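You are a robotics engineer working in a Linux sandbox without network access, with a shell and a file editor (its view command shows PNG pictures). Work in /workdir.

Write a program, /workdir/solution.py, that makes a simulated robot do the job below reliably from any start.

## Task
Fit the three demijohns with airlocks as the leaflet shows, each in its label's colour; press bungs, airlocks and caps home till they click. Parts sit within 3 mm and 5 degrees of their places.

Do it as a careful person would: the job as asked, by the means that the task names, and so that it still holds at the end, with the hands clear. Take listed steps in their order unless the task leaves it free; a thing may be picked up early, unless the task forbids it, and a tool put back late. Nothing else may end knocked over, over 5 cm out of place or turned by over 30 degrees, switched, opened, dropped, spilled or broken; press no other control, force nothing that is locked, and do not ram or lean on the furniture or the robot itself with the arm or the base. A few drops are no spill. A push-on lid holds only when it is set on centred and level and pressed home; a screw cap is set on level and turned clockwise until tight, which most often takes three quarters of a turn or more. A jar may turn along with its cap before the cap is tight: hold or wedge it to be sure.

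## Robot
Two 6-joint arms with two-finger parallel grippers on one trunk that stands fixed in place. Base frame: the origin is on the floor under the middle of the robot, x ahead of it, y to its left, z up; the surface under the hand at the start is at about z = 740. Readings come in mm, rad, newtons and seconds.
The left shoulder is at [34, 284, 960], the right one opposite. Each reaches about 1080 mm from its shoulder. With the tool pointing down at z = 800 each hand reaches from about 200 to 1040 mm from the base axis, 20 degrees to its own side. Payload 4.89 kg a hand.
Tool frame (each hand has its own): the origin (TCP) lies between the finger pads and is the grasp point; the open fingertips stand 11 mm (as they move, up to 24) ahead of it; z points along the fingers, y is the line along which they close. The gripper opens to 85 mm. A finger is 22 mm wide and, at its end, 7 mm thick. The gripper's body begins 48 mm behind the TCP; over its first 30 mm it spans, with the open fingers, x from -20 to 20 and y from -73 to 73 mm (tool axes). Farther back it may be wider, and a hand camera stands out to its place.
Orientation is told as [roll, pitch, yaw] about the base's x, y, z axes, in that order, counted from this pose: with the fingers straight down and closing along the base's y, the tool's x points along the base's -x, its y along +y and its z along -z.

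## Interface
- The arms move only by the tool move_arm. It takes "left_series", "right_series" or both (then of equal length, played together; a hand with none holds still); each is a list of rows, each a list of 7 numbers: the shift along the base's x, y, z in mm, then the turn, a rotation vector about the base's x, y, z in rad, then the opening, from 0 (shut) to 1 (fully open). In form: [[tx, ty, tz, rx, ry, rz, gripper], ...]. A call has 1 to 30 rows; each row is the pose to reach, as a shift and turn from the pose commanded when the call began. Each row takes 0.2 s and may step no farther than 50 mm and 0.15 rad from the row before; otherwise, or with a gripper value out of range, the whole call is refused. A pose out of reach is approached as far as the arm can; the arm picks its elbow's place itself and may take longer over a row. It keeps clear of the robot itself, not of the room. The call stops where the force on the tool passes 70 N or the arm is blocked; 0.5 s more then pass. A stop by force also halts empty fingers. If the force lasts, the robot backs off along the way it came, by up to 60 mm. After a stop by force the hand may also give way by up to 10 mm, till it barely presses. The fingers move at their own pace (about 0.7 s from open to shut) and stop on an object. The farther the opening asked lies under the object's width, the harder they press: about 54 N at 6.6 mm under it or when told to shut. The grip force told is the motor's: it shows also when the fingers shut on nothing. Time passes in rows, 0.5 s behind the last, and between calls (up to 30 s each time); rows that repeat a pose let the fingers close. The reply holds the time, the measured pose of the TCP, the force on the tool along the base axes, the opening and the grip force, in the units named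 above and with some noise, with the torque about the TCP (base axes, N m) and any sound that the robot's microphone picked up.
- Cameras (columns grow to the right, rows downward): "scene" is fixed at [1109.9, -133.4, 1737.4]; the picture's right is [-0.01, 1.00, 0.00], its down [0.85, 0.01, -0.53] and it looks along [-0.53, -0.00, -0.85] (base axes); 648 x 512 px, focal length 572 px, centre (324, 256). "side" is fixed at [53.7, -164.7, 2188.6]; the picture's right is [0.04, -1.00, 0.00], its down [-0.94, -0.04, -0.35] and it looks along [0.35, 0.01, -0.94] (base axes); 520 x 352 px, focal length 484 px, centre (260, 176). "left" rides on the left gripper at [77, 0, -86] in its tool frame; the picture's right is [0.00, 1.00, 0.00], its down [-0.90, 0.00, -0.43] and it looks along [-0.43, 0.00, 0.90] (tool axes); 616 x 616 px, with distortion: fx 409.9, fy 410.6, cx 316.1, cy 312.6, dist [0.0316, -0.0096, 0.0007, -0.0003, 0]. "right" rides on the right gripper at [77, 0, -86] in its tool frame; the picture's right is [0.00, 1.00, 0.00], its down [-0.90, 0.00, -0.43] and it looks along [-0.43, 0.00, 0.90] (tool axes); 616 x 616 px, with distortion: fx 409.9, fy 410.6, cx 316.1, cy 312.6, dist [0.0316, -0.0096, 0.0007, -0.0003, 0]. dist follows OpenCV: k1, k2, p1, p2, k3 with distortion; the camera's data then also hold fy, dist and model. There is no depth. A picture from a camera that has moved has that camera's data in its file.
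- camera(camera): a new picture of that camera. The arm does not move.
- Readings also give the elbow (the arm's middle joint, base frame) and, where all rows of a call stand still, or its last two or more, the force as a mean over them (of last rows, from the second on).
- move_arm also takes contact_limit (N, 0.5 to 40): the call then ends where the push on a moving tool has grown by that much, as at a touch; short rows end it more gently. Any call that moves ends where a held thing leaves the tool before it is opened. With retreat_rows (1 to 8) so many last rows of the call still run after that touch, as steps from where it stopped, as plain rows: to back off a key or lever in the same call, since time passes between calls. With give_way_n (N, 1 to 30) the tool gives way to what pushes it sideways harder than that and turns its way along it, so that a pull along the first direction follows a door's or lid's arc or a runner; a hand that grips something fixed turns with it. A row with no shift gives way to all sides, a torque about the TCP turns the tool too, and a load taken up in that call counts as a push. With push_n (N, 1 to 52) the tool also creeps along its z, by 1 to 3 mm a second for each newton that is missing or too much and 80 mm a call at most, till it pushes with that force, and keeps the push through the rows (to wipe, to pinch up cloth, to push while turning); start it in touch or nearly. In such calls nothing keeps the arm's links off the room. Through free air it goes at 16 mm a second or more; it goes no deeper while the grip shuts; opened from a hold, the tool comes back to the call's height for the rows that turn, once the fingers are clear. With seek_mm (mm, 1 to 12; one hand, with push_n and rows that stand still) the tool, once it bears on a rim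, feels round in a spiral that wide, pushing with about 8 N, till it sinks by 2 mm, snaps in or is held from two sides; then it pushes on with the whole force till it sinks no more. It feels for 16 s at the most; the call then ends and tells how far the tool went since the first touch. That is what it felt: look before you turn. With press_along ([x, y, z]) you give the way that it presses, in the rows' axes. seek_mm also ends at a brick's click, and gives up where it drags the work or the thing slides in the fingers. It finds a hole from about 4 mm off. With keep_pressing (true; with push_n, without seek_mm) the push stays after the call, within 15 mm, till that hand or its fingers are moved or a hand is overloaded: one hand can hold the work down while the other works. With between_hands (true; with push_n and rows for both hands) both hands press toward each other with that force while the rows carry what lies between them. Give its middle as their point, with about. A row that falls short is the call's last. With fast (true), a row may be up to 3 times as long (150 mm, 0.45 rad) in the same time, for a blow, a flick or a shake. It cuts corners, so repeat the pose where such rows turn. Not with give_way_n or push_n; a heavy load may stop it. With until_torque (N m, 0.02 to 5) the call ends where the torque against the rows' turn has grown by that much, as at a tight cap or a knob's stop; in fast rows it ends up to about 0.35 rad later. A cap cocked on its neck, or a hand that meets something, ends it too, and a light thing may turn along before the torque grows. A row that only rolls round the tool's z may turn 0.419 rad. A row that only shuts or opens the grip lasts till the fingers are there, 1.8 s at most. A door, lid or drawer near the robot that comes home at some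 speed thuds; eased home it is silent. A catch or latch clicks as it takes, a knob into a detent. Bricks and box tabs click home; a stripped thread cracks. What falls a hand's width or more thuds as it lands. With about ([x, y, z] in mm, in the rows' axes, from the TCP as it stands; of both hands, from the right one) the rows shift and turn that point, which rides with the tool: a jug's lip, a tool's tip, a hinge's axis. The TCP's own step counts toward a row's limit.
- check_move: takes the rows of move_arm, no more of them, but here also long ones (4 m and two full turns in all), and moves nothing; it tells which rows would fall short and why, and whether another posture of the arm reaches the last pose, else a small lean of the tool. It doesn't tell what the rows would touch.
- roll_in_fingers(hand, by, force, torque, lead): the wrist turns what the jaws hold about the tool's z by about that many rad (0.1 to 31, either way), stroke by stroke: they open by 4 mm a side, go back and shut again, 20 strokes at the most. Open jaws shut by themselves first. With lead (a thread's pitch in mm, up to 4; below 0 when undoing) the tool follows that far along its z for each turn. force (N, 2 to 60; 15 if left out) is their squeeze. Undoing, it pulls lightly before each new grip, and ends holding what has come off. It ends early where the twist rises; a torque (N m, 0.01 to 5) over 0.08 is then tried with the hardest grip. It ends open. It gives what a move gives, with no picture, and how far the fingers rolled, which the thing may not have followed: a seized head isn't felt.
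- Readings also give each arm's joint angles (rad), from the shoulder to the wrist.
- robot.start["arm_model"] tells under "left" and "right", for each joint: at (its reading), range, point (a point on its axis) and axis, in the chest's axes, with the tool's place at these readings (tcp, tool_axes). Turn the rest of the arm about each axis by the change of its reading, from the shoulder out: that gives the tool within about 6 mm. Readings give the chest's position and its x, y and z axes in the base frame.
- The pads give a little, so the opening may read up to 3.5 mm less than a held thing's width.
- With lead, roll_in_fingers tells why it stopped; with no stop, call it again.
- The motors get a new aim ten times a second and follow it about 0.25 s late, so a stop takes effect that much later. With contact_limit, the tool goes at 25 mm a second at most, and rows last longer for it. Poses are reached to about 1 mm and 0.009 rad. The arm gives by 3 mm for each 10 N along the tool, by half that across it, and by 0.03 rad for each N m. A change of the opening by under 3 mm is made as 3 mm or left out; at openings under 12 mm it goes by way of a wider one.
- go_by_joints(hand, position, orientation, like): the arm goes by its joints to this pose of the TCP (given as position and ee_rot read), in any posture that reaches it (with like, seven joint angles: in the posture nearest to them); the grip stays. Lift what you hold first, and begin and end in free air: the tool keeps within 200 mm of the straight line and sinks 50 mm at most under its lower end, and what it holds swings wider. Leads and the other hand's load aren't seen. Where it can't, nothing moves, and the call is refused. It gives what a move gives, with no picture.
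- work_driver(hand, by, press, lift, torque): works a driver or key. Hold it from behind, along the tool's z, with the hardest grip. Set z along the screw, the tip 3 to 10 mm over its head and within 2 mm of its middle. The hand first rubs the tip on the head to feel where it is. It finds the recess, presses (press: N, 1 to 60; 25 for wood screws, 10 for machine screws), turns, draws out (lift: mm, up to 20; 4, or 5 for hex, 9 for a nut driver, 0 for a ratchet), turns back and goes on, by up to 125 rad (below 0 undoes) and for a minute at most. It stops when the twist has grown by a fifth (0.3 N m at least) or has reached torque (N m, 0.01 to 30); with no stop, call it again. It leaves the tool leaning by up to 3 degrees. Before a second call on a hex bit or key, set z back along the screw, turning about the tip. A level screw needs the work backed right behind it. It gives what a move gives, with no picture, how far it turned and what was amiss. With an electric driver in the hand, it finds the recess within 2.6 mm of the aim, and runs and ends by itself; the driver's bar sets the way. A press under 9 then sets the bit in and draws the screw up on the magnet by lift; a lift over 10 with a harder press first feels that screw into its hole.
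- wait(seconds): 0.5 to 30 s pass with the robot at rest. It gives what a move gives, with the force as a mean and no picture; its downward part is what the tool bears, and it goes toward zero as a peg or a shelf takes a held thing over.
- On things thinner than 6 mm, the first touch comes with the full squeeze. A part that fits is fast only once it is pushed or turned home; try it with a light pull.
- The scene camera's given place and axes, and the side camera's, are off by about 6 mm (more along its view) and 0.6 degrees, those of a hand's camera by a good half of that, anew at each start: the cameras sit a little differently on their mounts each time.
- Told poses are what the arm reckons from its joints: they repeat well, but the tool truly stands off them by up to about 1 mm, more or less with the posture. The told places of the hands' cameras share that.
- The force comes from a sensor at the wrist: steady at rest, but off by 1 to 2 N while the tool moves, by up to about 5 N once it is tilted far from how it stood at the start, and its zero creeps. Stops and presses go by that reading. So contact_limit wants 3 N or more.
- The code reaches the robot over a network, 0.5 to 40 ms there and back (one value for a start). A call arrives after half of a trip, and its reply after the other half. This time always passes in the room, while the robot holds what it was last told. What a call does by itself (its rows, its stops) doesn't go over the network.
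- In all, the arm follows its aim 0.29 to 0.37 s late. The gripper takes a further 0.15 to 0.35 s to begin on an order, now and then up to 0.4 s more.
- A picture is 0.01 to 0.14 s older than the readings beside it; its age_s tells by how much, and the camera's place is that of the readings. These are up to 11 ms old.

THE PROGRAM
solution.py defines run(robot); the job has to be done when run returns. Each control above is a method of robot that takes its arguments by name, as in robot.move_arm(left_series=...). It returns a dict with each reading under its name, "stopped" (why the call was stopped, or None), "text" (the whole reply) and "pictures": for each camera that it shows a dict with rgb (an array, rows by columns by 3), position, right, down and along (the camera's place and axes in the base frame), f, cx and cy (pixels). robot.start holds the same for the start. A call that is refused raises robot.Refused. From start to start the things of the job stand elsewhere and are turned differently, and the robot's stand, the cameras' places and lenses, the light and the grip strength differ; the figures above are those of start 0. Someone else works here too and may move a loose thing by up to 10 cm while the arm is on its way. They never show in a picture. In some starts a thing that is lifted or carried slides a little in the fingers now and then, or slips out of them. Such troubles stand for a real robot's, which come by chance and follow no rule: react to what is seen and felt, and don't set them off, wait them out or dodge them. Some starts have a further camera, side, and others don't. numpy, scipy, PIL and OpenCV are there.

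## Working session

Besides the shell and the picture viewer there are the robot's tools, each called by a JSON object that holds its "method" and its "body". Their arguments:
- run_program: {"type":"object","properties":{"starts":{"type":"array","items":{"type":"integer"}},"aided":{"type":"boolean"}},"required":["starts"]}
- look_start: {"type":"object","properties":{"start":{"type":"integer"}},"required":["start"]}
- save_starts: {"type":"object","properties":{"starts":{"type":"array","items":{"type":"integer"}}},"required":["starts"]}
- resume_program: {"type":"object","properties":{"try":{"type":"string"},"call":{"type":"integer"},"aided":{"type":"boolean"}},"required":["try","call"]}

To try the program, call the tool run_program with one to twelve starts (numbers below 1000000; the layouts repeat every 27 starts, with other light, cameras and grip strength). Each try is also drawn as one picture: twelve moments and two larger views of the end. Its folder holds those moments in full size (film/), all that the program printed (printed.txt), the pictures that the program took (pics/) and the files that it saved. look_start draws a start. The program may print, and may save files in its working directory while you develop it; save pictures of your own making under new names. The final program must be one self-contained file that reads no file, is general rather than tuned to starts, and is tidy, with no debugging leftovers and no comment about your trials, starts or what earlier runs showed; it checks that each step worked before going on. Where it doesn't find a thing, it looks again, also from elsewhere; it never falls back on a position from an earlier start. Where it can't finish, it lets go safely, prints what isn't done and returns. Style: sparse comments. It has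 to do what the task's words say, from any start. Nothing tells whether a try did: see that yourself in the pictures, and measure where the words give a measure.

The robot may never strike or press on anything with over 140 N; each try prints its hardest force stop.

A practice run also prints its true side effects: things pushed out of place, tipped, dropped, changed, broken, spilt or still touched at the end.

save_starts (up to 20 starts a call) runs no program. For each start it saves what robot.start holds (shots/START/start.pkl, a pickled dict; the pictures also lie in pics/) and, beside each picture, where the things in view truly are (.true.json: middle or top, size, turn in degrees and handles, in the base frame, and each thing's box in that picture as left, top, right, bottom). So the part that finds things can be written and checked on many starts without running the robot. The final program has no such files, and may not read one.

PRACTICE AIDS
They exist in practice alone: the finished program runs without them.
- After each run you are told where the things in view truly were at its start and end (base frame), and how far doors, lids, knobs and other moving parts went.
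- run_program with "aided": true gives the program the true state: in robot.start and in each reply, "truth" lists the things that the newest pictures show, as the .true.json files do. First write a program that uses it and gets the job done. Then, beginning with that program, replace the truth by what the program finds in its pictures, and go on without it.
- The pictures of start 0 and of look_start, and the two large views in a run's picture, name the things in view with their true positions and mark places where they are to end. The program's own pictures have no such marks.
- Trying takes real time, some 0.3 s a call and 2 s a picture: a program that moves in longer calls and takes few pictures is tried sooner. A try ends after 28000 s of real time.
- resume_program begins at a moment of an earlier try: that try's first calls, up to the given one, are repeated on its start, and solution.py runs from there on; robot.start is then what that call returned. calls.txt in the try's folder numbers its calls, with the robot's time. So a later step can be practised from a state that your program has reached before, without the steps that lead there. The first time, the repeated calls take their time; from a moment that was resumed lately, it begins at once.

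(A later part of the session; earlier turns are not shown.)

```bash
cd /workdir && cat src/c_hand.py src/d_scene.py
```

```text
# ---------------------------------------------------------------- one arm with its gripper and camera

class Hand:
    def __init__(self, robot, side):
        start = robot.start
        self.robot, self.side = robot, side
        self.arm = Kinematics(start['arm_model'][side], np.array(start['chest position']))
        self.read(start)
        data = start['pictures'][side]
        eye, axes = told_pose(data)
        self.mount = ((eye - self.place) @ self.axes, self.axes.T @ axes)
        self.balance = white_balance(data['rgb'])
        self.correction = np.zeros(6)
        self.first_picture = Picture(data, self, self.opening)
        self.parked = self.posture    # where the arm stands while the other one works
        self.asked = min(self.opening, WIDEST)
        self.held = None    # a part, in the tool frame
        self.clicked = False
        self.sag = 0.0      # how far a push has left the commanded pose under the measured one

    def read(self, reply):
        self.place = np.array(reply[f'{self.side}_position'], float)
        self.axes = Rotation.from_euler('xyz', reply[f'{self.side}_ee_rot']).as_matrix() @ DOWN
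        self.opening = reply[f'{self.side}_grip_width']
        self.grip = reply[f'{self.side}_finger_force']

    @property
    def posture(self):
        return self.arm.inverse(self.place, self.axes)[0]

    @property
    def load(self):
        return self.held.carried_to(self.place, self.axes)

    def grips(self):
        return self.grip > 4 and abs(self.opening - 2 * self.held.shape.radius) < 5

    def picture(self):
        return Picture(self.robot.camera(camera=self.side)['pictures'][self.side], self, self.opening)

    def play(self, poses, **options):
        """Goes through (place, axes) poses; tells whether a touch ended the move."""
        while poses:
            rows = [np.concatenate([place - self.place + Z * self.sag, turn_between(self.axes, axes), [self.asked / WIDEST]])
                    for place, axes in poses[:30]]
            rows = list(itertools.takewhile(lambda row: norm(row[3:6]) < 2.2, rows))
            try:
                reply = self.robot.move_arm(**{f'{self.side}_series': np.array(rows).tolist()}, **options)
            except self.robot.Refused as refusal:
                raise Setback(f'a move was refused: {refusal}') from None
            self.read(reply)
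            self.sag = 0.0 if reply['stopped'] else 0.37 * options.get('push_n', 0)
            self.clicked |= bool(re.search(r'heard:.*(snap|click)', reply['text']))
            if self.held and not self.grips():
                raise Setback(f'the {self.held} is not in the fingers')
            stopped = reply['stopped'] or ''
            if 'as was asked' in stopped:
                return True
            if 'left the tool' in stopped and not self.held:    # the fingertips have come off what they pressed
                poses = poses[np.argmin([norm(place - self.place) for place, _ in poses]):]
                continue
            if stopped:
                raise Setback(stopped.split(';')[0])
            if 'push_n' not in options and norm(self.place - poses[len(rows) - 1][0]) > 8:
                raise Setback(f'the {self.side} hand fell short')
            poses = poses[len(rows):]
        return False

    def straight(self, places, axes=None, step=30.0):
        """Poses along straight lines through the places; the tool turns on the first."""
        axes = self.axes if axes is None else axes
        poses, spin = [], turn_between(axes, self.axes)
        for start, end in zip([self.place, *places], places):
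            count = int(max(norm(end - start) / step, norm(spin) / 0.1)) + 1
            poses += [(end + left * (start - end), turn(left * spin) @ axes) for left in np.arange(count)[::-1] / count]
            spin = 0 * spin
        return poses

    def glide(self, places, axes=None, step=30.0):
        poses = self.straight(places, axes, step)
        self.play(poses + poses[-1:])

    def creep(self, places, axes=None, step=30.0, limit=7.0):
        """Moves slowly and stops at a touch; tells whether there was one."""
        return self.play(self.straight(places, axes, step), contact_limit=limit)

    def settle(self, place, axes):
        for _ in range(2):
            if norm((place - self.place)[:2]) < 0.6 and norm(turn_between(self.axes, axes)) < 0.02:
                break
            self.glide([place], axes, step=4.0)

    def open_to(self, width):
        self.asked = float(np.clip(width, 0, WIDEST))
        self.play([(self.place, self.axes)])

    def push_down(self, force, **options):
        self.play([(self.place, self.axes)] * 5, push_n=force, press_along=[0, 0, -1], **options)


# ---------------------------------------------------------------- what stands where

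class Room:
    """A map of the table: where it is bare, and what stands on it besides the things of the job.

    Walls rise at its far and right edges. The leaflet leans back, wooden things are low, and
    whatever else is not seen to be bare counts as tall.
    """
    STEP = 5.0

    def __init__(self):
        self.cells = table_grid(np.arange(250, 1450, self.STEP), np.arange(-1100, 850, self.STEP))
        self.bare = np.zeros(self.cells.shape[:2], bool)
        self.votes = np.zeros(self.bare.shape + (3,), np.float32)

    def take_in(self, picture, stand, parts, screens):
        clear = picture.clear_of(screens)
        ground = picture.table | picture.silhouette([s for part in parts for s in part.solids()], 8)
        layers = np.dstack([ground, clear, picture.masks['wood'], picture.masks['white']]) & clear[..., None]
        seen = sample(layers.astype(np.float32), picture.project(self.cells))
        seen *= (norm(self.cells - picture.eye) < 780)[..., None]
        self.bare |= seen[..., 0] > 0.5
        if stand:
            self.bare |= stand.hull().distance(self.cells) < 20
        self.votes += seen[..., 1:]
        self.outline()

    def outline(self):
        rows, columns = (np.flatnonzero(self.bare.sum(axis) > 8) for axis in (1, 0))
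        self.far, self.right = self.cells[rows[-1], columns[0], :2] + [-10, 30]
        on_table = np.zeros_like(self.bare)
        on_table[rows[0]:rows[-1], columns[0]:columns[-1]] = True
        taken = on_table & ~morph(self.bare, cv2.MORPH_CLOSE, 2)
        wood, white = (taken & (self.votes[..., i] > 0.45 * self.votes[..., 0]) for i in (1, 2))
        wood = morph(morph(wood, cv2.MORPH_CLOSE, 2), cv2.MORPH_OPEN, 1)
        labels, count = ndimage.label(morph(morph(white, cv2.MORPH_CLOSE, 5), cv2.MORPH_OPEN, 4))
        leaflet = np.maximum.accumulate(labels == 1 + np.argmax(np.bincount(labels.ravel(), minlength=2)[1:]))
        self.leaflet_front = self.cells[leaflet, 0].min(initial=self.far)
        tall = morph(taken & ~wood & ~leaflet, cv2.MORPH_OPEN, 4)
        self.fields = np.dstack([cv2.distanceTransform((~mask).astype(np.uint8), cv2.DIST_L2, 5).clip(0, 1e3) - 0.5
                                 for mask in (wood, leaflet, tall, taken | ~on_table)]) * self.STEP

    def lookup(self, points):
        index = np.clip(np.rint((points[..., :2] - self.cells[0, 0, :2]) / self.STEP).astype(int),
                        0, np.array(self.bare.shape) - 1)
        return self.fields[index[..., 0], index[..., 1]]

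    def gap(self, points):
        x, y, height = points[..., 0], points[..., 1], points[..., 2] - TABLE
        over_leaflet = np.maximum((height - 10 - 1.3 * (x - self.leaflet_front)) / 1.64, height - 250)
        things = np.maximum(self.lookup(points)[..., :3], np.stack([height - 32, over_leaflet, height - 170], -1))
        things = np.maximum(things.min(-1), self.cells[0, 0, 0] - x)
        return np.minimum(things, np.minimum(self.far - x, y - self.right))


class Way(NamedTuple):
    """A straight-sided approach, from a safe hover down to a goal."""
    hand: Hand
    axes: np.ndarray
    places: list
    opening: float
    held: Part
    fits: bool = False    # whether the part can be fitted from this grasp


def turned_onto(source, target, steps=24):
    """Tool axes that point a direction of the tool frame along the target, all round it."""
    def frame(axis, side):
        side = unit(side - axis * (side @ axis))
        return np.stack([axis, side, np.cross(axis, side)], 1)
    level = np.cross(Z, target) if abs(target[2]) < 0.9 else Y
    return turn(np.outer(np.arange(steps) * 2 * np.pi / steps, target)) @ frame(target, level) @ frame(source, Y).T


def leaning(angle):
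    """The axis of a part in the tool frame; at 0 its top points to the wrist."""
    return np.array([-np.sin(angle), 0.0, -np.cos(angle)])


def pad_reach(part, direction, opening):
    """How far the pads stand out from the TCP in a direction of the tool frame."""
    tip = fingertip(2 * part.shape.radius)
    return (11 * abs(direction[0]) + (opening / 2 + 7) * abs(direction[1])
            + max(tip * direction[2], (tip - 38) * direction[2]))


def best_hold(part, axis, opening, floors):
    """The part between the pads, in the tool frame, or None.

    floors are (direction, distance): the pads may not reach farther that way from its middle.
    """
    shape = part.shape
    tip = fingertip(2 * shape.radius)
    centres = table_grid(np.arange(-20.0, 21), tip + np.arange(-24, 30, 0.5)).reshape(-1, 3)[:, [0, 2, 1]] * [1, 0, 1]
    for direction, distance in floors:
        centres = centres[pad_reach(part, direction, opening) - centres @ direction <= distance]
    if not len(centres):
        return None
    wide = np.concatenate([np.arange(low + 0.5, high) for outer, _, low, high in shape.tubes
                           if outer > shape.radius - 1])
    x, _, z = (centres.T[..., None] + np.outer(axis, wide - shape.length / 2)[:, None])
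    contact = np.clip(np.minimum(11 - abs(x), 18 - abs(z - tip + 18)) / 7, 0, 1).sum(1)
    best = np.argmax(contact - 0.04 * abs(centres[:, 0]) - 0.03 * abs(centres[:, 2] - tip + 10))
    return replace(part, centre=centres[best], axis=axis) if contact[best] > 1.5 else None


def fit_for_seat(held):
    """Whether a part lies in the fingers so that it can be fitted."""
    shape = held.shape
    reach = pad_reach(held, -held.axis, 0) + held.centre @ held.axis + shape.length / 2
    usual = leaning(np.radians(75) if held.kind == 'airlock' else 0)
    return reach < shape.depth + 4 and angle_between(held.axis, usual) < 0.6


def rests_flat_next(part):
    """A part that stands on its head is laid flat first, and then stood up."""
    return part.kind == 'airlock' or part.axis[2] < -0.7


class Scene:
    """Keeps track of all things, and finds collision-free ways among them."""
    WIDE, CLOSE = 18.0, 3.0    # least clearance when travelling and when creeping
    WARY = 100.0               # the stand is loose, so travel keeps this much farther from its sides

    def __init__(self, hands):
        self.hands = hands
        self.room = Room()
        self.stand = None
        self.loose = []

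    def wanted(self):
        fitted = self.stand.fitted if self.stand else ()
        kinds = {c: [k for k in STEPS if k != 'float' and (c, k) not in fitted] for c in COLOURS}
        return {**kinds, 'white': ['float']}

    def take_in(self, picture, load=None):
        screens = (self.stand.solids() if self.stand else []) + (load.solids() if load else [])
        found = picture.parts[:] = find_parts(picture, screens, self.wanted(), self.loose)
        kept = []
        for old in self.loose:
            rivals = [new for new in found if norm(new.centre - old.centre) < 30
                      or new.colour == 'white' and min(s.distance(new.centre) for s in old.solids()) < 6]
            others = [s for part in self.loose + found if norm(part.centre - old.centre) > 30 for s in part.solids()]
            share = colour_share(picture, old, screens + others)
            if share is not None and share < 0.15 or any(new.score > old.score - 0.08 for new in rivals):
                continue
            kept.append(old)
            found = [new for new in found if new not in rivals]
        self.loose = kept + found
        if picture.eye[2] > TABLE + 200 and picture.table.mean() > 0.05:
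            self.room.take_in(picture, self.stand, found, screens)

    def gap(self, points, ignore=None, wary=False):
        """Distance of points from everything but the table top and the robot."""
        result = self.room.gap(points)
        if self.stand:
            distance = self.stand.hull(self.WARY * wary).distance(points)
            near = distance < 70
            if near.any() and not wary:
                distance[near] = np.min([s.distance(points[near]) for s in self.stand.solids()], axis=0)
            result = np.minimum(result, distance)
        low = points[..., 2] < TABLE + 110
        if low.any():
            cloud, distance = points[low], result[low]
            bounds = Box((cloud.max(0) + cloud.min(0)) / 2, np.eye(3), np.ptp(cloud, axis=0) / 2)
            for part in self.loose:
                if part is not ignore and bounds.distance(part.centre) < 110:
                    for solid in part.solids()[:3]:
                        distance = np.minimum(distance, solid.distance(cloud))
            result[low] = distance
        return result

    def clearance(self, hand, places, axes, opening, held=None, ignore=None, wary=False, tips=True):
        """The least gap round the arm and what it holds, for each pose; below 0 out of reach."""
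        axes = np.broadcast_to(axes, (len(places), 3, 3))
        posture, ok = hand.arm.inverse(places, axes)
        result = np.full(len(places), -1e3)
        if not ok.any():
            return result
        places, axes, balls, radii = hand.arm.forward(posture[ok])
        fingertips, body = gripper_points(round(opening), 22.0 if wary else 10.0)
        cloud = [body] + [fingertips] * tips + [s.corners()[::2] for s in (held.solids() if held else [])]
        points = np.concatenate([balls, places[:, None] + np.concatenate(cloud) @ np.swapaxes(axes, 1, 2)], 1)
        over_table = points[..., 2] - TABLE
        if not wary:
            over_table[:, len(radii) + len(body):] = np.inf
        gaps = np.minimum(self.gap(points, ignore, wary), over_table)
        gaps[:, :len(radii)] -= radii
        result[ok] = np.minimum(gaps.min(1), self.apart(hand, posture[ok]) - self.WIDE)
        return result

    def other(self, hand):
        return self.hands[1 - self.hands.index(hand)]

    def apart(self, hand, postures):
        """The gap to the other arm where that is parked, for each posture."""
        def balls(arm, posture):
            place, frame, centres, radii = arm.forward(posture)
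            gripper = (place - 55 * frame[..., 2])[..., None, :]
            return np.concatenate([centres[..., 9::2, :], gripper], -2), np.append(radii[9::2] + 10, 110)
        ours, radii = balls(hand.arm, postures)
        theirs, _ = balls(self.other(hand).arm, self.other(hand).parked)
        return (norm(ours[:, :, None] - theirs) - radii[:, None] - radii).min((1, 2))

    def route(self, hand, place, axes, opening):
        """Poses that take the hand to a pose through free air."""
        def between(a, b, step, spin):
            for count in itertools.count(max(1, int(abs(b - a).max() / spin))):
                places, frames = hand.arm.forward(np.linspace(a, b, count + 1))[:2]
                if (norm(np.diff(places, axis=0)).max() < step
                        and norm(turn_between(frames[:-1], frames[1:])).max() < spin):
                    return places[1:], frames[1:]

        def clearance(places, frames):
            return self.clearance(hand, places, frames, max(opening, hand.opening), hand.held, wary=True)

        start, goal = hand.posture, hand.arm.inverse(place, axes)[0]
        places, frames = hand.arm.forward(np.linspace(start, goal, 3))[:2]
        vias = [(p + Z * rise - back * unit((p - hand.arm.base) * [1, 1, 0]), f) for p, f in zip(places, frames)
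                for rise in (0, 60, 130, 220) for back in (0, 110, 240) if rise or back]
        places, frames = (np.array(column) for column in zip(*vias))
        free = clearance(places, frames) > self.WIDE
        nodes = np.vstack([start, goal, hand.arm.inverse(places[free], frames[free])[0]])
        spots = hand.arm.forward(nodes)[0]
        costs = 4 + norm(spots[:, None] - spots) / 45 + abs(nodes[:, None] - nodes).max(-1) / 0.24
        at_start = clearance(hand.place[None], hand.axes[None])[0]
        checked = set()
        while True:
            length, before = dijkstra(costs, indices=0, return_predecessors=True)
            if not np.isfinite(length[1]):
                raise Setback(f'no free way for the {hand.side} hand')
            chain = [1]
            while chain[0]:
                chain.insert(0, before[chain[0]])
            for a, b in zip(chain, chain[1:]):
                least = self.WIDE - 3 if a else np.clip(at_start - 2, 0, self.WIDE - 3)
                if (a, b) not in checked and clearance(*between(nodes[a], nodes[b], 25, 0.13)).min() < least:
                    costs[a, b] = np.inf
                    break
                checked.add((a, b))
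            else:
                poses = []
                for a, b in zip(chain, chain[1:]):
                    poses += zip(*between(nodes[a], nodes[b], 44, 0.13))
                    poses += poses[-1:]
                return poses

    def way_down(self, hand, place, axes, opening, held, rise, run, ignore=None, tips=True):
        """A way to a place: it ends with a drop by rise, after a straight run of about that length or more."""
        knee = place + Z * rise
        drop = np.linspace(place, knee, 4)
        if self.clearance(hand, drop, axes, opening, ignore=ignore, tips=tips).min() < self.CLOSE:
            return None
        back = -axes[:, 2]
        for direction in [back] + [unit(back + Z), Z] * bool(back[2] < 0.99):
            lengths = np.arange(10.0, 340, 10)
            places = knee + np.outer(lengths, direction)
            safe = np.flatnonzero(self.clearance(hand, places, axes, opening, held, wary=True) > self.WIDE)
            if len(safe):
                end = safe[np.argmin(abs(lengths[safe] - run))]
                if self.clearance(hand, places[:end + 1], axes, opening, held, ignore).min() > self.CLOSE:
                    return Way(hand, axes, [places[end], knee, place], opening, held)
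        return None

    def ranked(self, hand, places, frames, opening, ignore=None, tips=True, least=CLOSE):
        """The cost of each pose that is free, with its index."""
        gaps = np.concatenate([self.clearance(hand, places[i:i + 100], frames[i:i + 100], opening,
                                              ignore=ignore, tips=tips) for i in range(0, len(places), 100)])
        postures = hand.arm.inverse(places, frames)[0]
        costs = (0.2 * np.maximum(18 - gaps, 0) ** 2 + 2 * abs(postures - hand.posture).max(1)
                 + 20 * np.maximum(0.6 - postures[:, 2], 0) + 6 * abs(postures[:, 4]))
        return sorted((costs[i], i) for i in np.flatnonzero(gaps > least))

    def way_to_seat(self, hand, held, seat, opening, carrying=True):
        frames = turned_onto(held.axis, Z)
        places = seat.centre - frames @ held.centre
        row = self.stand.axes[:, 1]
        options = [(cost - 4 * frames[i, :, 1] @ row, i)
                   for cost, i in self.ranked(hand, places, frames, opening, tips=False)]
        for _, i in sorted(options)[:12]:
            way = self.way_down(hand, places[i], frames[i], opening, held if carrying else None,
                                seat.shape.mouth - seat.shape.seat + 6, 50, tips=False)
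            if way:
                return way._replace(held=held)
        return None

    def way_to_press(self, seat, first):
        """With the fingertips on top of a part, or with their lower corners if the tool must lean."""
        for lean, hand in itertools.product(np.radians([0, 15, -15, 30, -30]), (first, self.other(first))):
            axis = leaning(lean)
            touch = np.array([11 * np.sign(lean), 0, fingertip(PRESSING)])
            way = self.way_to_seat(hand, replace(seat, centre=touch - axis * seat.shape.length / 2, axis=axis),
                                   seat, PRESSING, carrying=False)
            if way:
                return way
        return None

    def open_spots(self, hands, origin, ignore):
        """Free places on the table that all these hands reach, best first."""
        spots = self.room.cells[::5, ::5].reshape(-1, 3)
        space = np.minimum(self.gap(spots + Z * 10, ignore), self.room.lookup(spots)[:, 3])
        away = np.array([norm((spots - hand.arm.base)[:, :2]) for hand in hands])
        merit = (np.minimum(space, 95) + 0.4 * np.minimum(self.stand.hull().distance(spots), 160)
                 - 0.03 * norm(spots - origin) - 0.1 * abs(away - 580).max(0))
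        usable = (space > 55) & (away.min(0) > 400) & (away.max(0) < 850) & (spots[:, 1] > self.room.right + 230)
        while usable.any():
            spot = spots[usable][np.argmax(merit[usable])]
            usable &= norm(spots - spot) > 70
            yield spot

    def way_to_table(self, hand, held, flat, fitter, origin, ignore=None):
        """A way to set a part down, upright or flat, where the fitting hand can take it."""
        opening = 2 * held.shape.radius + 12
        for spot in itertools.islice(self.open_spots({hand, fitter}, origin, ignore), 8):
            outward = bearing(spot - fitter.arm.base)
            goals = [heading(outward + a) for a in np.radians([0, 45, -45, 90, -90])] if flat else [Z]
            frames = np.concatenate([turned_onto(held.axis, axis) for axis in goals])
            frames = frames[(frames[:, 2, 2] < -0.45) & (abs(frames[:, 2, 1]) < 0.3)]
            if not len(frames):
                return None
            places = resting(held.kind, held.colour, spot, goals[0]).centre - frames @ held.centre
            options = [(cost + 40 * abs(frames[i, 2, 1]), i) for cost, i in self.ranked(hand, places, frames, opening, ignore)]
            for _, i in sorted(options)[:4]:
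                way = self.way_down(hand, places[i], frames[i], opening, held, 30, 50, ignore)
                if way:
                    return way
        return None

    def fitter(self, seat):
        """The hand that reaches a seat best."""
        return min(self.hands, key=lambda hand: norm((seat.centre - hand.arm.base)[:2]))

    def grasps(self, part, floor, thorough):
        """Free grasps of a part, cheapest first, as (hand, place, axes, opening, held).

        floor gives, for the part's axis in the tool frame, the limit to the pads where it is set down.
        """
        options = []
        steps, plays, least = (72, (9,), self.CLOSE) if thorough else (24, (14, 9), 7)
        for play in plays:
            opening = 2 * part.shape.radius + play
            holds, known = [], {}
            for lean in np.arange(steps) * 2 * np.pi / steps:
                axis = leaning(lean)
                for axes in turned_onto(axis, part.axis, steps):
                    key = (lean, *np.round(axes[2], 2))
                    if axes[2, 2] < -0.62 and key not in known:
                        floors = [(-axes[2], part.centre[2] - TABLE - 1.5), floor(axis)]
                        known[key] = best_hold(part, axis, opening, floors)
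                    if known.get(key):
                        holds.append((part.centre - axes @ known[key].centre, axes, known[key]))
            if holds:
                places, frames, helds = (np.array(column) for column in zip(*holds))
                extra = 30 * np.arccos(np.minimum(-frames[:, 2, 2], 1)) + 30 * abs(frames[:, 2, 1]) + 14 - play
                options += [(cost + extra[i], (hand, places[i], frames[i], opening, helds[i])) for hand in self.hands
                            for cost, i in self.ranked(hand, places, frames, opening, part, least=least)]
        return [grasp for _, grasp in sorted(options, key=lambda option: option[0])]

    def first_grasp(self, part, floor, onward, thorough):
        """The best way to take a part such that onward(hand, held) finds a way to go on with it."""
        goes_on, tried = {}, 0
        for hand, place, axes, opening, held in self.grasps(part, floor, thorough):
            key = (hand, *np.round(held.axis, 2))
            if key not in goes_on:
                goes_on[key] = onward(hand, held)
            if goes_on[key]:
                way, tried = self.way_down(hand, place, axes, opening, held, 35, 70, part), tried + 1
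                if way or tried > 40:
                    return way
        return None

    def stays_free(self, part):
        """Whether a part can still be taken with ease once all stacks have their full height."""
        later = copy(self)
        later.stand = self.stand.with_parts(itertools.product(COLOURS, STEPS))
        later.loose = [part]
        floor = part.shape.depth - part.shape.length / 2
        return bool(later.first_grasp(part, lambda axis: (-axis, floor), lambda hand, held: True, False))

    def way_to_grasp(self, part, seat, to_fit=True):
        """A grasp from which the part can be fitted, else one from which it can be laid in a better place."""
        shape, flat = part.shape, rests_flat_next(part)

        def over_seat(axis):
            return -axis, shape.depth - shape.length / 2

        def over_table(axis):
            return (unit(Z - axis * axis[2]), shape.radius - 1.5) if flat else (-axis, shape.length / 2 - 1.5)

        def to_seat(hand, held):
            return fit_for_seat(held) and self.way_to_seat(hand, held, seat, 2 * shape.radius + 10)

        def to_table(hand, held):
            return self.way_to_table(hand, held, flat, self.fitter(seat), part.centre, part)

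        aims = [(over_seat, to_seat)] * (to_fit and not part.upset) + [(over_table, to_table)]
        for thorough, (floor, onward) in itertools.product((False, True), aims):
            way = self.first_grasp(part, floor, onward, thorough)
            if way:
                return way._replace(fits=onward is to_seat)
        return None
```

```bash
cd /workdir && cat src/e_job.py
```

```text
# ---------------------------------------------------------------- the job

class Job:
    TRIES = 9

    def __init__(self, robot):
        self.hands = [Hand(robot, side) for side in ('right', 'left')]
        self.scene = Scene(self.hands)
        self.busy = self.hands[0]  # the hand at work; the other one is parked
        self.album = []           # pictures for the calibration; None once that is done
        self.last_place = {}      # where each part was last seen or held
        self.confirmed = False    # whether a search has just found the stand where it was thought to be
        self.done = set()

    # ------------------------------------------------------------ getting about

    def park(self, hand):
        outward = np.sign(hand.arm.base[1])
        for angle in outward * np.array([0.45, 0.3, 0.15, 0, -0.15, -0.3, -0.45]):
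            place, axes = hand.arm.base + 380 * heading(angle) + Z * 200, turn(Z * angle) @ DOWN
            if self.scene.clearance(hand, place[None], axes, WIDEST, wary=True)[0] > 2 * Scene.WIDE:
                if norm(place - hand.place) > 10:
                    hand.play(self.scene.route(hand, place, axes, hand.asked))
                break
        hand.parked = hand.posture

    def travel(self, hand, place, axes, opening):
        if hand is not self.busy:
            self.park(self.scene.other(hand))
            self.busy = hand
        poses = self.scene.route(hand, place, axes, hand.asked if hand.held else opening)
        if not hand.held:
            hand.asked = min(opening, WIDEST)
        hand.play(poses)

    def back_off(self, hand):
        """From among things up into free air."""
        scene, lengths = self.scene, np.arange(0.0, 330, 10)
        inward = unit((hand.arm.base - hand.place) * [1, 1, 0])
        best = (-np.inf, None)
        for direction in (Z, -hand.axes[:, 2], unit(Z - hand.axes[:, 2]), unit(Z + 0.3 * inward), unit(Z + inward)):
            places = hand.place + np.outer(lengths, direction)
            safe = scene.clearance(hand, places, hand.axes, hand.opening, hand.held, wary=True) > Scene.WIDE
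            if safe[0]:
                return
            if safe.any():
                end = np.argmax(safe) + 1
                merit = np.minimum(scene.clearance(hand, places[1:end], hand.axes, hand.opening), 10)
                merit = merit.min() + 0.3 * merit.mean() + 2 * direction[2]
                best = max(best, (merit, places[end - 1]), key=lambda option: option[0])
        hand.creep([hand.place + Z * 80 if best[1] is None else best[1]], limit=25)

    def arrive(self, plan):
        """Goes to the hover of the way that plan gives, and looks, till the way stands as planned."""
        looked = None
        for _ in range(6):
            way = plan()
            hand = way.hand
            if (hand is looked and norm(way.places[0] - hand.place) < 25
                    and norm(turn_between(hand.axes, way.axes)) < 0.15):
                if not hand.held:
                    hand.asked = way.opening
                hand.glide(way.places[:1], way.axes, step=10)
                return way
            self.travel(hand, way.places[0], way.axes, way.opening)
            looked = hand if self.look(hand) else None
        raise Setback('things keep changing')

    def withdraw(self, way):
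        hand = way.hand
        hand.play(hand.straight([np.append(hand.place[:2], way.places[1][2])], step=12))
        hand.glide([way.places[0]], way.axes, step=25)

    # ------------------------------------------------------------ looking

    def digest(self, picture):
        """Takes in what a picture shows; tells whether the stand is where it was."""
        scene, hand = self.scene, picture.hand
        if hand.held:
            self.check_hold(picture)
        load = hand.held and hand.held.carried_to(picture.tool_place, picture.tool_axes)
        if scene.stand:
            fit = track_stand(picture, scene.stand, scene.stand.centre, load.solids() if load else [],
                              5.0 if self.album is None else 14.0)
            note('stand', picture, fit)
            if fit.count > 80 and fit.support < 0.5:
                if not self.confirmed or fit.support < 0.3:
                    return False
            elif fit.count > 250:
                scene.stand = fit.thing
        scene.take_in(picture, load)
        return True

    def look(self, hand):
        """Tells whether the hand has stayed in place; it leaves it to find a stand that has moved."""
        picture = hand.picture()
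        if self.album is not None:
            self.album.append(picture.afresh())
        stayed = self.digest(picture)
        if not stayed:
            self.locate_stand(hand)
        return stayed

    def views(self, hands, spots, screens):
        """High poses within reach, each with the spots that it shows."""
        grid = table_grid(np.arange(400, 901, 100), np.arange(-650, 451, 100)).reshape(-1, 3) + Z * 350
        places, frames = (np.array(column) for column in zip(*itertools.product(grid, turned_onto(-Z, Z, 8))))
        views = []
        for hand in hands:
            sample_picture = hand.first_picture
            usable = np.pad(sample_picture.clear_of([])[20:-20, 20:-20], 20)
            usable = morph(usable, cv2.MORPH_ERODE, 12).astype(np.float32)
            within = hand.arm.inverse(places, frames)[1]
            for place, axes in zip(places[within], frames[within]):
                eye = place + axes @ hand.mount[0]
                alike = sample_picture.tool_place + (spots - place) @ axes @ sample_picture.tool_axes.T
                shown = (sample(usable, sample_picture.project(alike)[None])[0] > 0.5) & (norm(spots - eye) < 620)
                views.append((hand, place, axes, shown & ~hidden(spots, eye, screens)))
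        return views

    def go_to_view(self, views, weights):
        """Moves to the view that shows the most weight, and takes it off the list; gives it, or None."""
        def merit(view):
            hand, place, axes, shown = view
            effort = norm(place - hand.place) / 4000 + norm(turn_between(hand.axes, axes)) / 20
            return weights[shown].sum() * (1 - effort - 0.25 * (hand is not self.busy))
        views.sort(key=merit)
        while views and weights[views[-1][3]].sum() >= 1:
            hand, place, axes, _ = view = views.pop()
            if self.scene.clearance(hand, place[None], axes, WIDEST, hand.held, wary=True)[0] > Scene.WIDE:
                self.travel(hand, place, axes, WIDEST)
                return view
        return None

    def stand_in(self, pictures):
        rough, old = find_stand(pictures), self.scene.stand
        if rough is None or old and rough.colours != old.colours:
            return None
        rough = rough.with_parts(old.fitted if old else ())
        fits = [track_stand(picture, rough, rough.centre, reach=14) for picture in pictures]
        fit = max(fits, key=lambda f: f.support * f.count)
        note('found', pictures[0], fit)
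        return fit.thing if fit.support > 0.4 and fit.count > 200 else None

    def locate_stand(self, hand=None):
        old = self.scene.stand
        middle, span = (old.centre, 260) if old else (np.array([700.0, 0, TABLE]), 500)
        spots = middle + Z * 30 + table_grid([-130, -55, 20], np.linspace(-span, span, 13)).reshape(-1, 3) * [1, 1, 0]
        views = [view for view in self.views([hand] if hand else self.hands, spots, []) if view[1][0] < middle[0] - 60]
        weights = np.ones(len(spots))
        for _ in range(6):
            view = self.go_to_view(views, weights)
            if view is None:
                break
            picture = view[0].picture()
            stand = self.stand_in([picture])
            if stand:
                self.confirmed = bool(old) and norm(stand.centre - old.centre) < 4
                self.scene.stand = stand
                self.digest(picture)
                return
            weights[view[3]] *= 0.6
        raise Setback('the stand is not to be seen')

    def search(self, found, near=None):
        """Looks over the table, view by view, till found() or till nothing is left to see."""
        scene = self.scene
        spots = scene.room.cells[::6, ::6].reshape(-1, 3) + Z * 12
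        spots = spots[scene.stand.hull().distance(spots) > 12]
        views = self.views([self.busy] if self.busy.held else self.hands, spots, [scene.stand.hull(6)])
        unseen = np.ones(len(spots))
        focus = 1 if near is None else 0.2 + 3 * np.exp(-(norm((spots - near)[:, :2]) / 130) ** 2)
        for count in range(24):
            bare = morph(scene.room.bare, cv2.MORPH_DILATE, 12)
            index = np.rint((spots[:, :2] - scene.room.cells[0, 0, :2]) / Room.STEP).astype(int)
            weights = unseen * focus * bare[index[:, 0], index[:, 1]]
            if found(max(weights[view[3]].sum() for view in views)):
                return True
            view = self.go_to_view(views, weights)
            if view is None:
                return False
            if self.look(view[0]):
                unseen[view[3]] *= 0.04
        return found(0)

    def calibrate_camera(self, hand):
        """Views one part from all round, which shows how the camera truly sits on its mount."""
        scene = self.scene
        marks = sorted((part for part in scene.loose if not part.lying and part.score > 0.85),
                       key=lambda part: abs(norm((part.centre - hand.arm.base)[:2]) - 560)
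                       - min(scene.stand.hull().distance(part.centre), part.centre[1] - scene.room.right - 100, 220))
        for mark, angle in itertools.product(marks[:1], (-2.1, -0.7, 0.7, 2.1)):
            axes = turn(Z * (bearing(mark.centre - hand.arm.base) + angle)) @ DOWN
            places = mark.centre + np.outer(np.arange(110, 330, 20), Z)
            free = scene.clearance(hand, places, axes, WIDEST, wary=True) > Scene.WIDE
            if free.any():
                self.travel(hand, places[np.argmax(free)], axes, WIDEST)
                self.look(hand)
        sightings = [(picture, part) for picture in self.album if picture.hand is hand
                     for part in picture.parts if part.score > 0.85 and not part.lying]
        hand.correction, miss = calibrate(sightings)
        note('calibrated', hand, len(sightings), miss)

    def survey(self):
        scene = self.scene
        pictures = [hand.first_picture for hand in self.hands]
        scene.stand = self.stand_in(pictures)
        for picture in pictures:
            scene.take_in(picture)
        self.album += [picture.afresh() for picture in pictures]
        for hand in self.hands:
            self.park(hand)
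        if not scene.stand:
            self.locate_stand()
        self.search(lambda gain: gain < 12 or gain < 40 and not self.missing())
        for hand in sorted(self.hands, key=lambda hand: hand is not self.busy):
            self.calibrate_camera(hand)
        scene.room = Room()
        for picture in self.album:
            self.digest(picture.afresh())
        self.album = None

    def candidates(self, seat):
        return sorted((part for part in self.scene.loose if str(part) == str(seat)), key=lambda part: -part.score)

    def missing(self):
        stand = self.scene.stand
        seats = [str(stand.seat(kind, colour)) for kind in STEPS for colour in COLOURS
                 if (colour, kind) not in stand.fitted]
        return Counter(seats) - Counter(str(part) for part in self.scene.loose if part.score > 0.8)

    # ------------------------------------------------------------ taking and laying down

    def check_hold(self, picture):
        """Measures how the part lies in the fingers."""
        hand = picture.hand
        place, axes = picture.tool_place, picture.tool_axes
        pivot = place + axes[:, 2] * (fingertip(hand.opening) - 8)
        load, closing = hand.held.carried_to(place, axes), axes[:, 1]
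        across = np.cross(closing, load.axis) * (4 if load.kind == 'airlock' else 0.3)
        fit = fit_edges(picture, load, pivot,
                        [twist(load.axis * 5), twist(across), twist(spin=closing * 0.1), twist(closing * 0.6)])
        note('hold', picture, fit)
        if fit.support > 0.35:
            hand.held = fit.thing.seen_from(place, axes)

    def take(self, part, seat, to_fit=True):
        """Picks a part up; gives the way by which it did."""
        scene = self.scene

        def plan():
            nonlocal part
            near = [p for p in self.candidates(seat) if norm(p.centre - part.centre) < 130]
            if not near:
                raise Setback(f'the {seat} is not where it was')
            part = min(near, key=lambda p: norm(p.centre - part.centre))
            self.last_place[str(part)] = part.centre
            way = scene.way_to_grasp(part, seat, to_fit)
            if not way:
                raise Blocked(part)
            return way

        way = self.arrive(plan)
        hand = way.hand
        note('grasp', way, part)
        if hand.creep(way.places[1:]):
            raise Setback(f'something is in the way of the {part}')
        picture = hand.picture()
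        others = scene.stand.solids()
        fit = refine_resting(picture, part, others)
        share = colour_share(picture, fit.thing, others)
        note('at grasp', picture, fit, share)
        scene.loose.remove(part)
        if fit.support < 0.35 or share is not None and share < 0.25:
            raise Setback(f'the {part} is not between the fingers')
        shift = (fit.thing.centre - way.axes @ way.held.centre - hand.place) * [1, 1, 0]
        if norm(shift) > 1.5:
            hand.creep([hand.place + shift], step=3)
        held = fit.thing.seen_from(hand.place, hand.axes)
        hand.held = replace(held, centre=held.centre * [1, 0, 1], axis=unit(held.axis * [1, 0, 1]))
        hand.open_to(2 * part.shape.radius - part.shape.squeeze)
        self.withdraw(way)
        return way

    def lay_down(self, hand, seat, flat):
        def plan():
            for goal in (flat, True):
                way = self.scene.way_to_table(hand, hand.held, goal, self.scene.fitter(seat), hand.place)
                if way:
                    return way
            raise Setback(f'no place to lay the {seat} down')

        way = self.arrive(plan)
        note('lay', way)
        if hand.creep([way.places[1], way.places[2] + Z * 6]):
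            raise Setback('something is in the way on the table')
        hand.creep([way.places[2] - Z * 2], step=2, limit=4)
        self.scene.loose.append(replace(hand.load, score=0.75))
        hand.held = None
        hand.open_to(way.opening)
        self.withdraw(way)
        self.look(hand)

    def shift(self, part):
        """Moves a part to an open spot."""
        seat = self.scene.stand.seat(part.kind, COLOURS[1] if part.kind == 'float' else part.colour)
        way = self.take(part, seat, to_fit=False)
        self.lay_down(way.hand, seat, rests_flat_next(part))

    def clear_the_back(self):
        """Brings forward the parts that the growing stacks would put out of reach."""
        scene = self.scene
        for part in list(scene.loose):
            if part.kind != 'collar' and scene.stand.hull().distance(part.centre) < 200 and not scene.stays_free(part):
                note('back', part)
                try:
                    self.shift(part)
                except Setback as setback:
                    self.recover(setback)
                    self.let_go()

    def make_room(self, part):
        """Moves the nearest neighbour of a part away, or has a closer look if there is none to move."""
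        for other in sorted(self.scene.loose, key=lambda p: norm(p.centre - part.centre)):
            if 1 < norm(other.centre - part.centre) < 120:
                with suppress(Blocked):
                    return self.shift(other)
        looks = itertools.count()
        self.search(lambda gain: next(looks) > 1, part.centre)
        raise Setback(f'there is no free grasp of the {part}')

    def let_go(self):
        """Sets down what is held."""
        hand = self.busy
        self.persist(lambda: self.lay_down(hand, hand.load, hand.held.kind == 'airlock'), lambda: not hand.held)

    # ------------------------------------------------------------ fitting

    def aim(self, hand, kind, colour):
        """Looks at the held part and its seat; gives the tool's pose with the part home, and the error."""
        scene = self.scene
        picture = hand.picture()
        self.check_hold(picture)
        load = hand.held.carried_to(picture.tool_place, picture.tool_axes)
        stand = replace(scene.stand, focus=colour)
        fit = fit_edges(picture, stand, stand.centre, [twist(X * 5), twist(Y * 5)], load.solids())
        note('mouth', picture, fit)
        if fit.support < (0.25 if self.confirmed else 0.4):
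            raise Astray(f'the {colour} demijohn is not where it was')
        scene.stand = replace(fit.thing, focus='')
        seat = scene.stand.seat(kind, colour)
        tilt = np.cross(load.axis, Z)
        axes = turn(tilt * (norm(tilt) > 0.025)) @ picture.tool_axes
        return seat.centre - axes @ hand.held.centre, axes

    def insert(self, hand, kind, colour):
        scene, shape = self.scene, KINDS[kind]
        opening = 2 * shape.radius + 10

        def plan():
            way = fit_for_seat(hand.held) and scene.way_to_seat(hand, hand.held, scene.stand.seat(kind, colour), opening)
            if not way:
                raise Awkward()
            return way

        way = self.arrive(plan)
        note('seat', way)
        if hand.creep(way.places[1:2]):
            raise Setback(f'something is in the way over the {colour} demijohn')
        for attempt in range(4):
            if self.engage(hand, kind, colour, attempt):
                break
        else:
            raise Setback(f'the {hand.held} does not go in')
        hand.held = None
        hand.open_to(opening)
        scene.stand = scene.stand.with_parts([(colour, kind)])
        self.confirmed = False
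        if hand.clicked:
            self.done.add((colour, kind))
        self.withdraw(way)
        if not shape.push and is_seated(hand.picture(), scene.stand, kind, colour):
            self.done.add((colour, kind))

    def engage(self, hand, kind, colour, attempt):
        """Lowers the held part onto its seat and pushes it; lifts it again unless it has gone in."""
        shape = KINDS[kind]
        travel = shape.mouth - shape.seat
        home, axes = self.aim(hand, kind, colour)
        if norm((home - hand.place)[:2]) > 3 or norm(turn_between(hand.axes, axes)) > 0.06:
            hand.settle(home + Z * (travel + 6), axes)
            home, axes = self.aim(hand, kind, colour)
        hand.settle(home + Z * (travel + 3), axes)
        note('aimed', hand, home)
        hand.clicked = False
        touched = hand.creep([home - Z * 5], axes, step=2.5, limit=4)
        proud = hand.place[2] - home[2]
        note('descended', hand, touched, proud, travel)
        if not touched and not hand.clicked:
            raise Astray(f'the {hand.held} finds no seat')
        if shape.push and not hand.clicked and proud < travel + 4:
            if attempt:
                hand.push_down(shape.push, seek_mm=4)
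            elif proud < shape.entered:
                hand.push_down(shape.push)
            proud = hand.place[2] - home[2]
            note('pushed', hand, proud)
        if hand.clicked or proud < shape.proud:
            return True
        hand.glide([home + Z * (travel + 6)], axes, step=5)
        return False

    def confirm(self, kind, colour):
        """Looks whether a part is on its seat, and presses it home with the fingertips if it is to click."""
        scene = self.scene

        def plan():
            way = scene.way_to_press(scene.stand.seat(kind, colour), self.busy)
            if not way:
                raise Setback(f'no way to the {colour} {kind}')
            return way

        way = self.arrive(plan)
        hand, seat = way.hand, scene.stand.seat(kind, colour)
        if seat.shape.push:
            hand.clicked = False
            if hand.creep(way.places[1:2]):
                raise Setback(f'something is in the way over the {colour} demijohn')
            there = hand.creep([way.places[2] - Z * 4], step=3, limit=4)
            note('touched', hand, there, hand.place[2] - way.places[2][2])
            if there:
                hand.push_down(52)
            home = hand.clicked or there and hand.place[2] - way.places[2][2] < 0.5
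            note('pressed', hand, hand.place[2] - way.places[2][2])
        else:
            there = home = is_seated(hand.picture(), scene.stand, kind, colour)
        if home:
            self.done.add((colour, kind))
        elif not there:
            scene.stand = scene.stand.without(kind, colour)
        if seat.shape.push:
            self.withdraw(way)
        if not home:
            raise Setback(f'the {seat} is not home')

    def fetch(self, kind, colour):
        """Gets the part for a seat into a hand, by way of the table where one grasp won't do."""
        scene = self.scene
        seat = scene.stand.seat(kind, colour)
        if not self.candidates(seat):
            self.search(lambda gain: self.candidates(seat), self.last_place.get(str(seat)))
        parts = self.candidates(seat)
        if not parts:    # it may have fallen onto its seat
            scene.stand = scene.stand.with_parts([(colour, kind)])
            raise Setback(f'the {seat} is not on the table')
        part = min(parts, key=lambda p: norm(p.centre - seat.centre) - 2000 * min(p.score, 0.8))
        try:
            way = self.take(part, seat)
        except Blocked as blocked:
            return self.make_room(*blocked.args)
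        if not way.fits:
            self.lay_down(way.hand, seat, rests_flat_next(part))

    def advance(self, kind, colour):
        """Takes the next step towards having this part fitted."""
        seat = self.scene.stand.seat(kind, colour)
        hand = self.busy
        if hand.held and str(hand.held) != str(seat):
            self.let_go()
        elif hand.held:
            try:
                self.insert(hand, kind, colour)
            except Awkward:
                self.lay_down(hand, seat, kind == 'airlock')
        elif (colour, kind) in self.scene.stand.fitted:
            self.confirm(kind, colour)
        else:
            self.fetch(kind, colour)

    def recover(self, setback):
        print(f'Trying again: {setback}')
        hand = self.busy
        if hand.held and not hand.grips():
            self.last_place[str(hand.held)] = hand.load.centre
            hand.held = None
        with suppress(Setback):
            self.back_off(hand)
            if isinstance(setback, Astray):
                self.locate_stand(hand)
            else:
                self.look(hand)

    def persist(self, step, finished):
        """Repeats a step till the work is finished; tells whether it is."""
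        setbacks = 0
        for _ in range(4 * self.TRIES):
            if finished() or setbacks == self.TRIES:
                break
            try:
                step()
            except Setback as setback:
                setbacks += 1
                self.recover(setback)
        return finished()

    def work(self):
        if not self.persist(self.survey, lambda: self.album is None):
            return
        for kind in STEPS:
            if kind in ('collar', 'airlock'):
                self.clear_the_back()
            for colour in self.scene.stand.colours:
                note('step', kind, colour)
                if not self.persist(lambda: self.advance(kind, colour), lambda: (colour, kind) in self.done):
                    return

    def finish(self):
        self.let_go()
        for hand in self.hands:
            with suppress(Setback):
                self.back_off(hand)
                self.park(hand)
        left = [f'{colour} {kind}' for kind in STEPS for colour in COLOURS if (colour, kind) not in self.done]
        print('Not done: ' + ', '.join(left) if left else 'All three demijohns are fitted.')


def run(robot):
    job = Job(robot)
    job.work()
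    job.finish()
```

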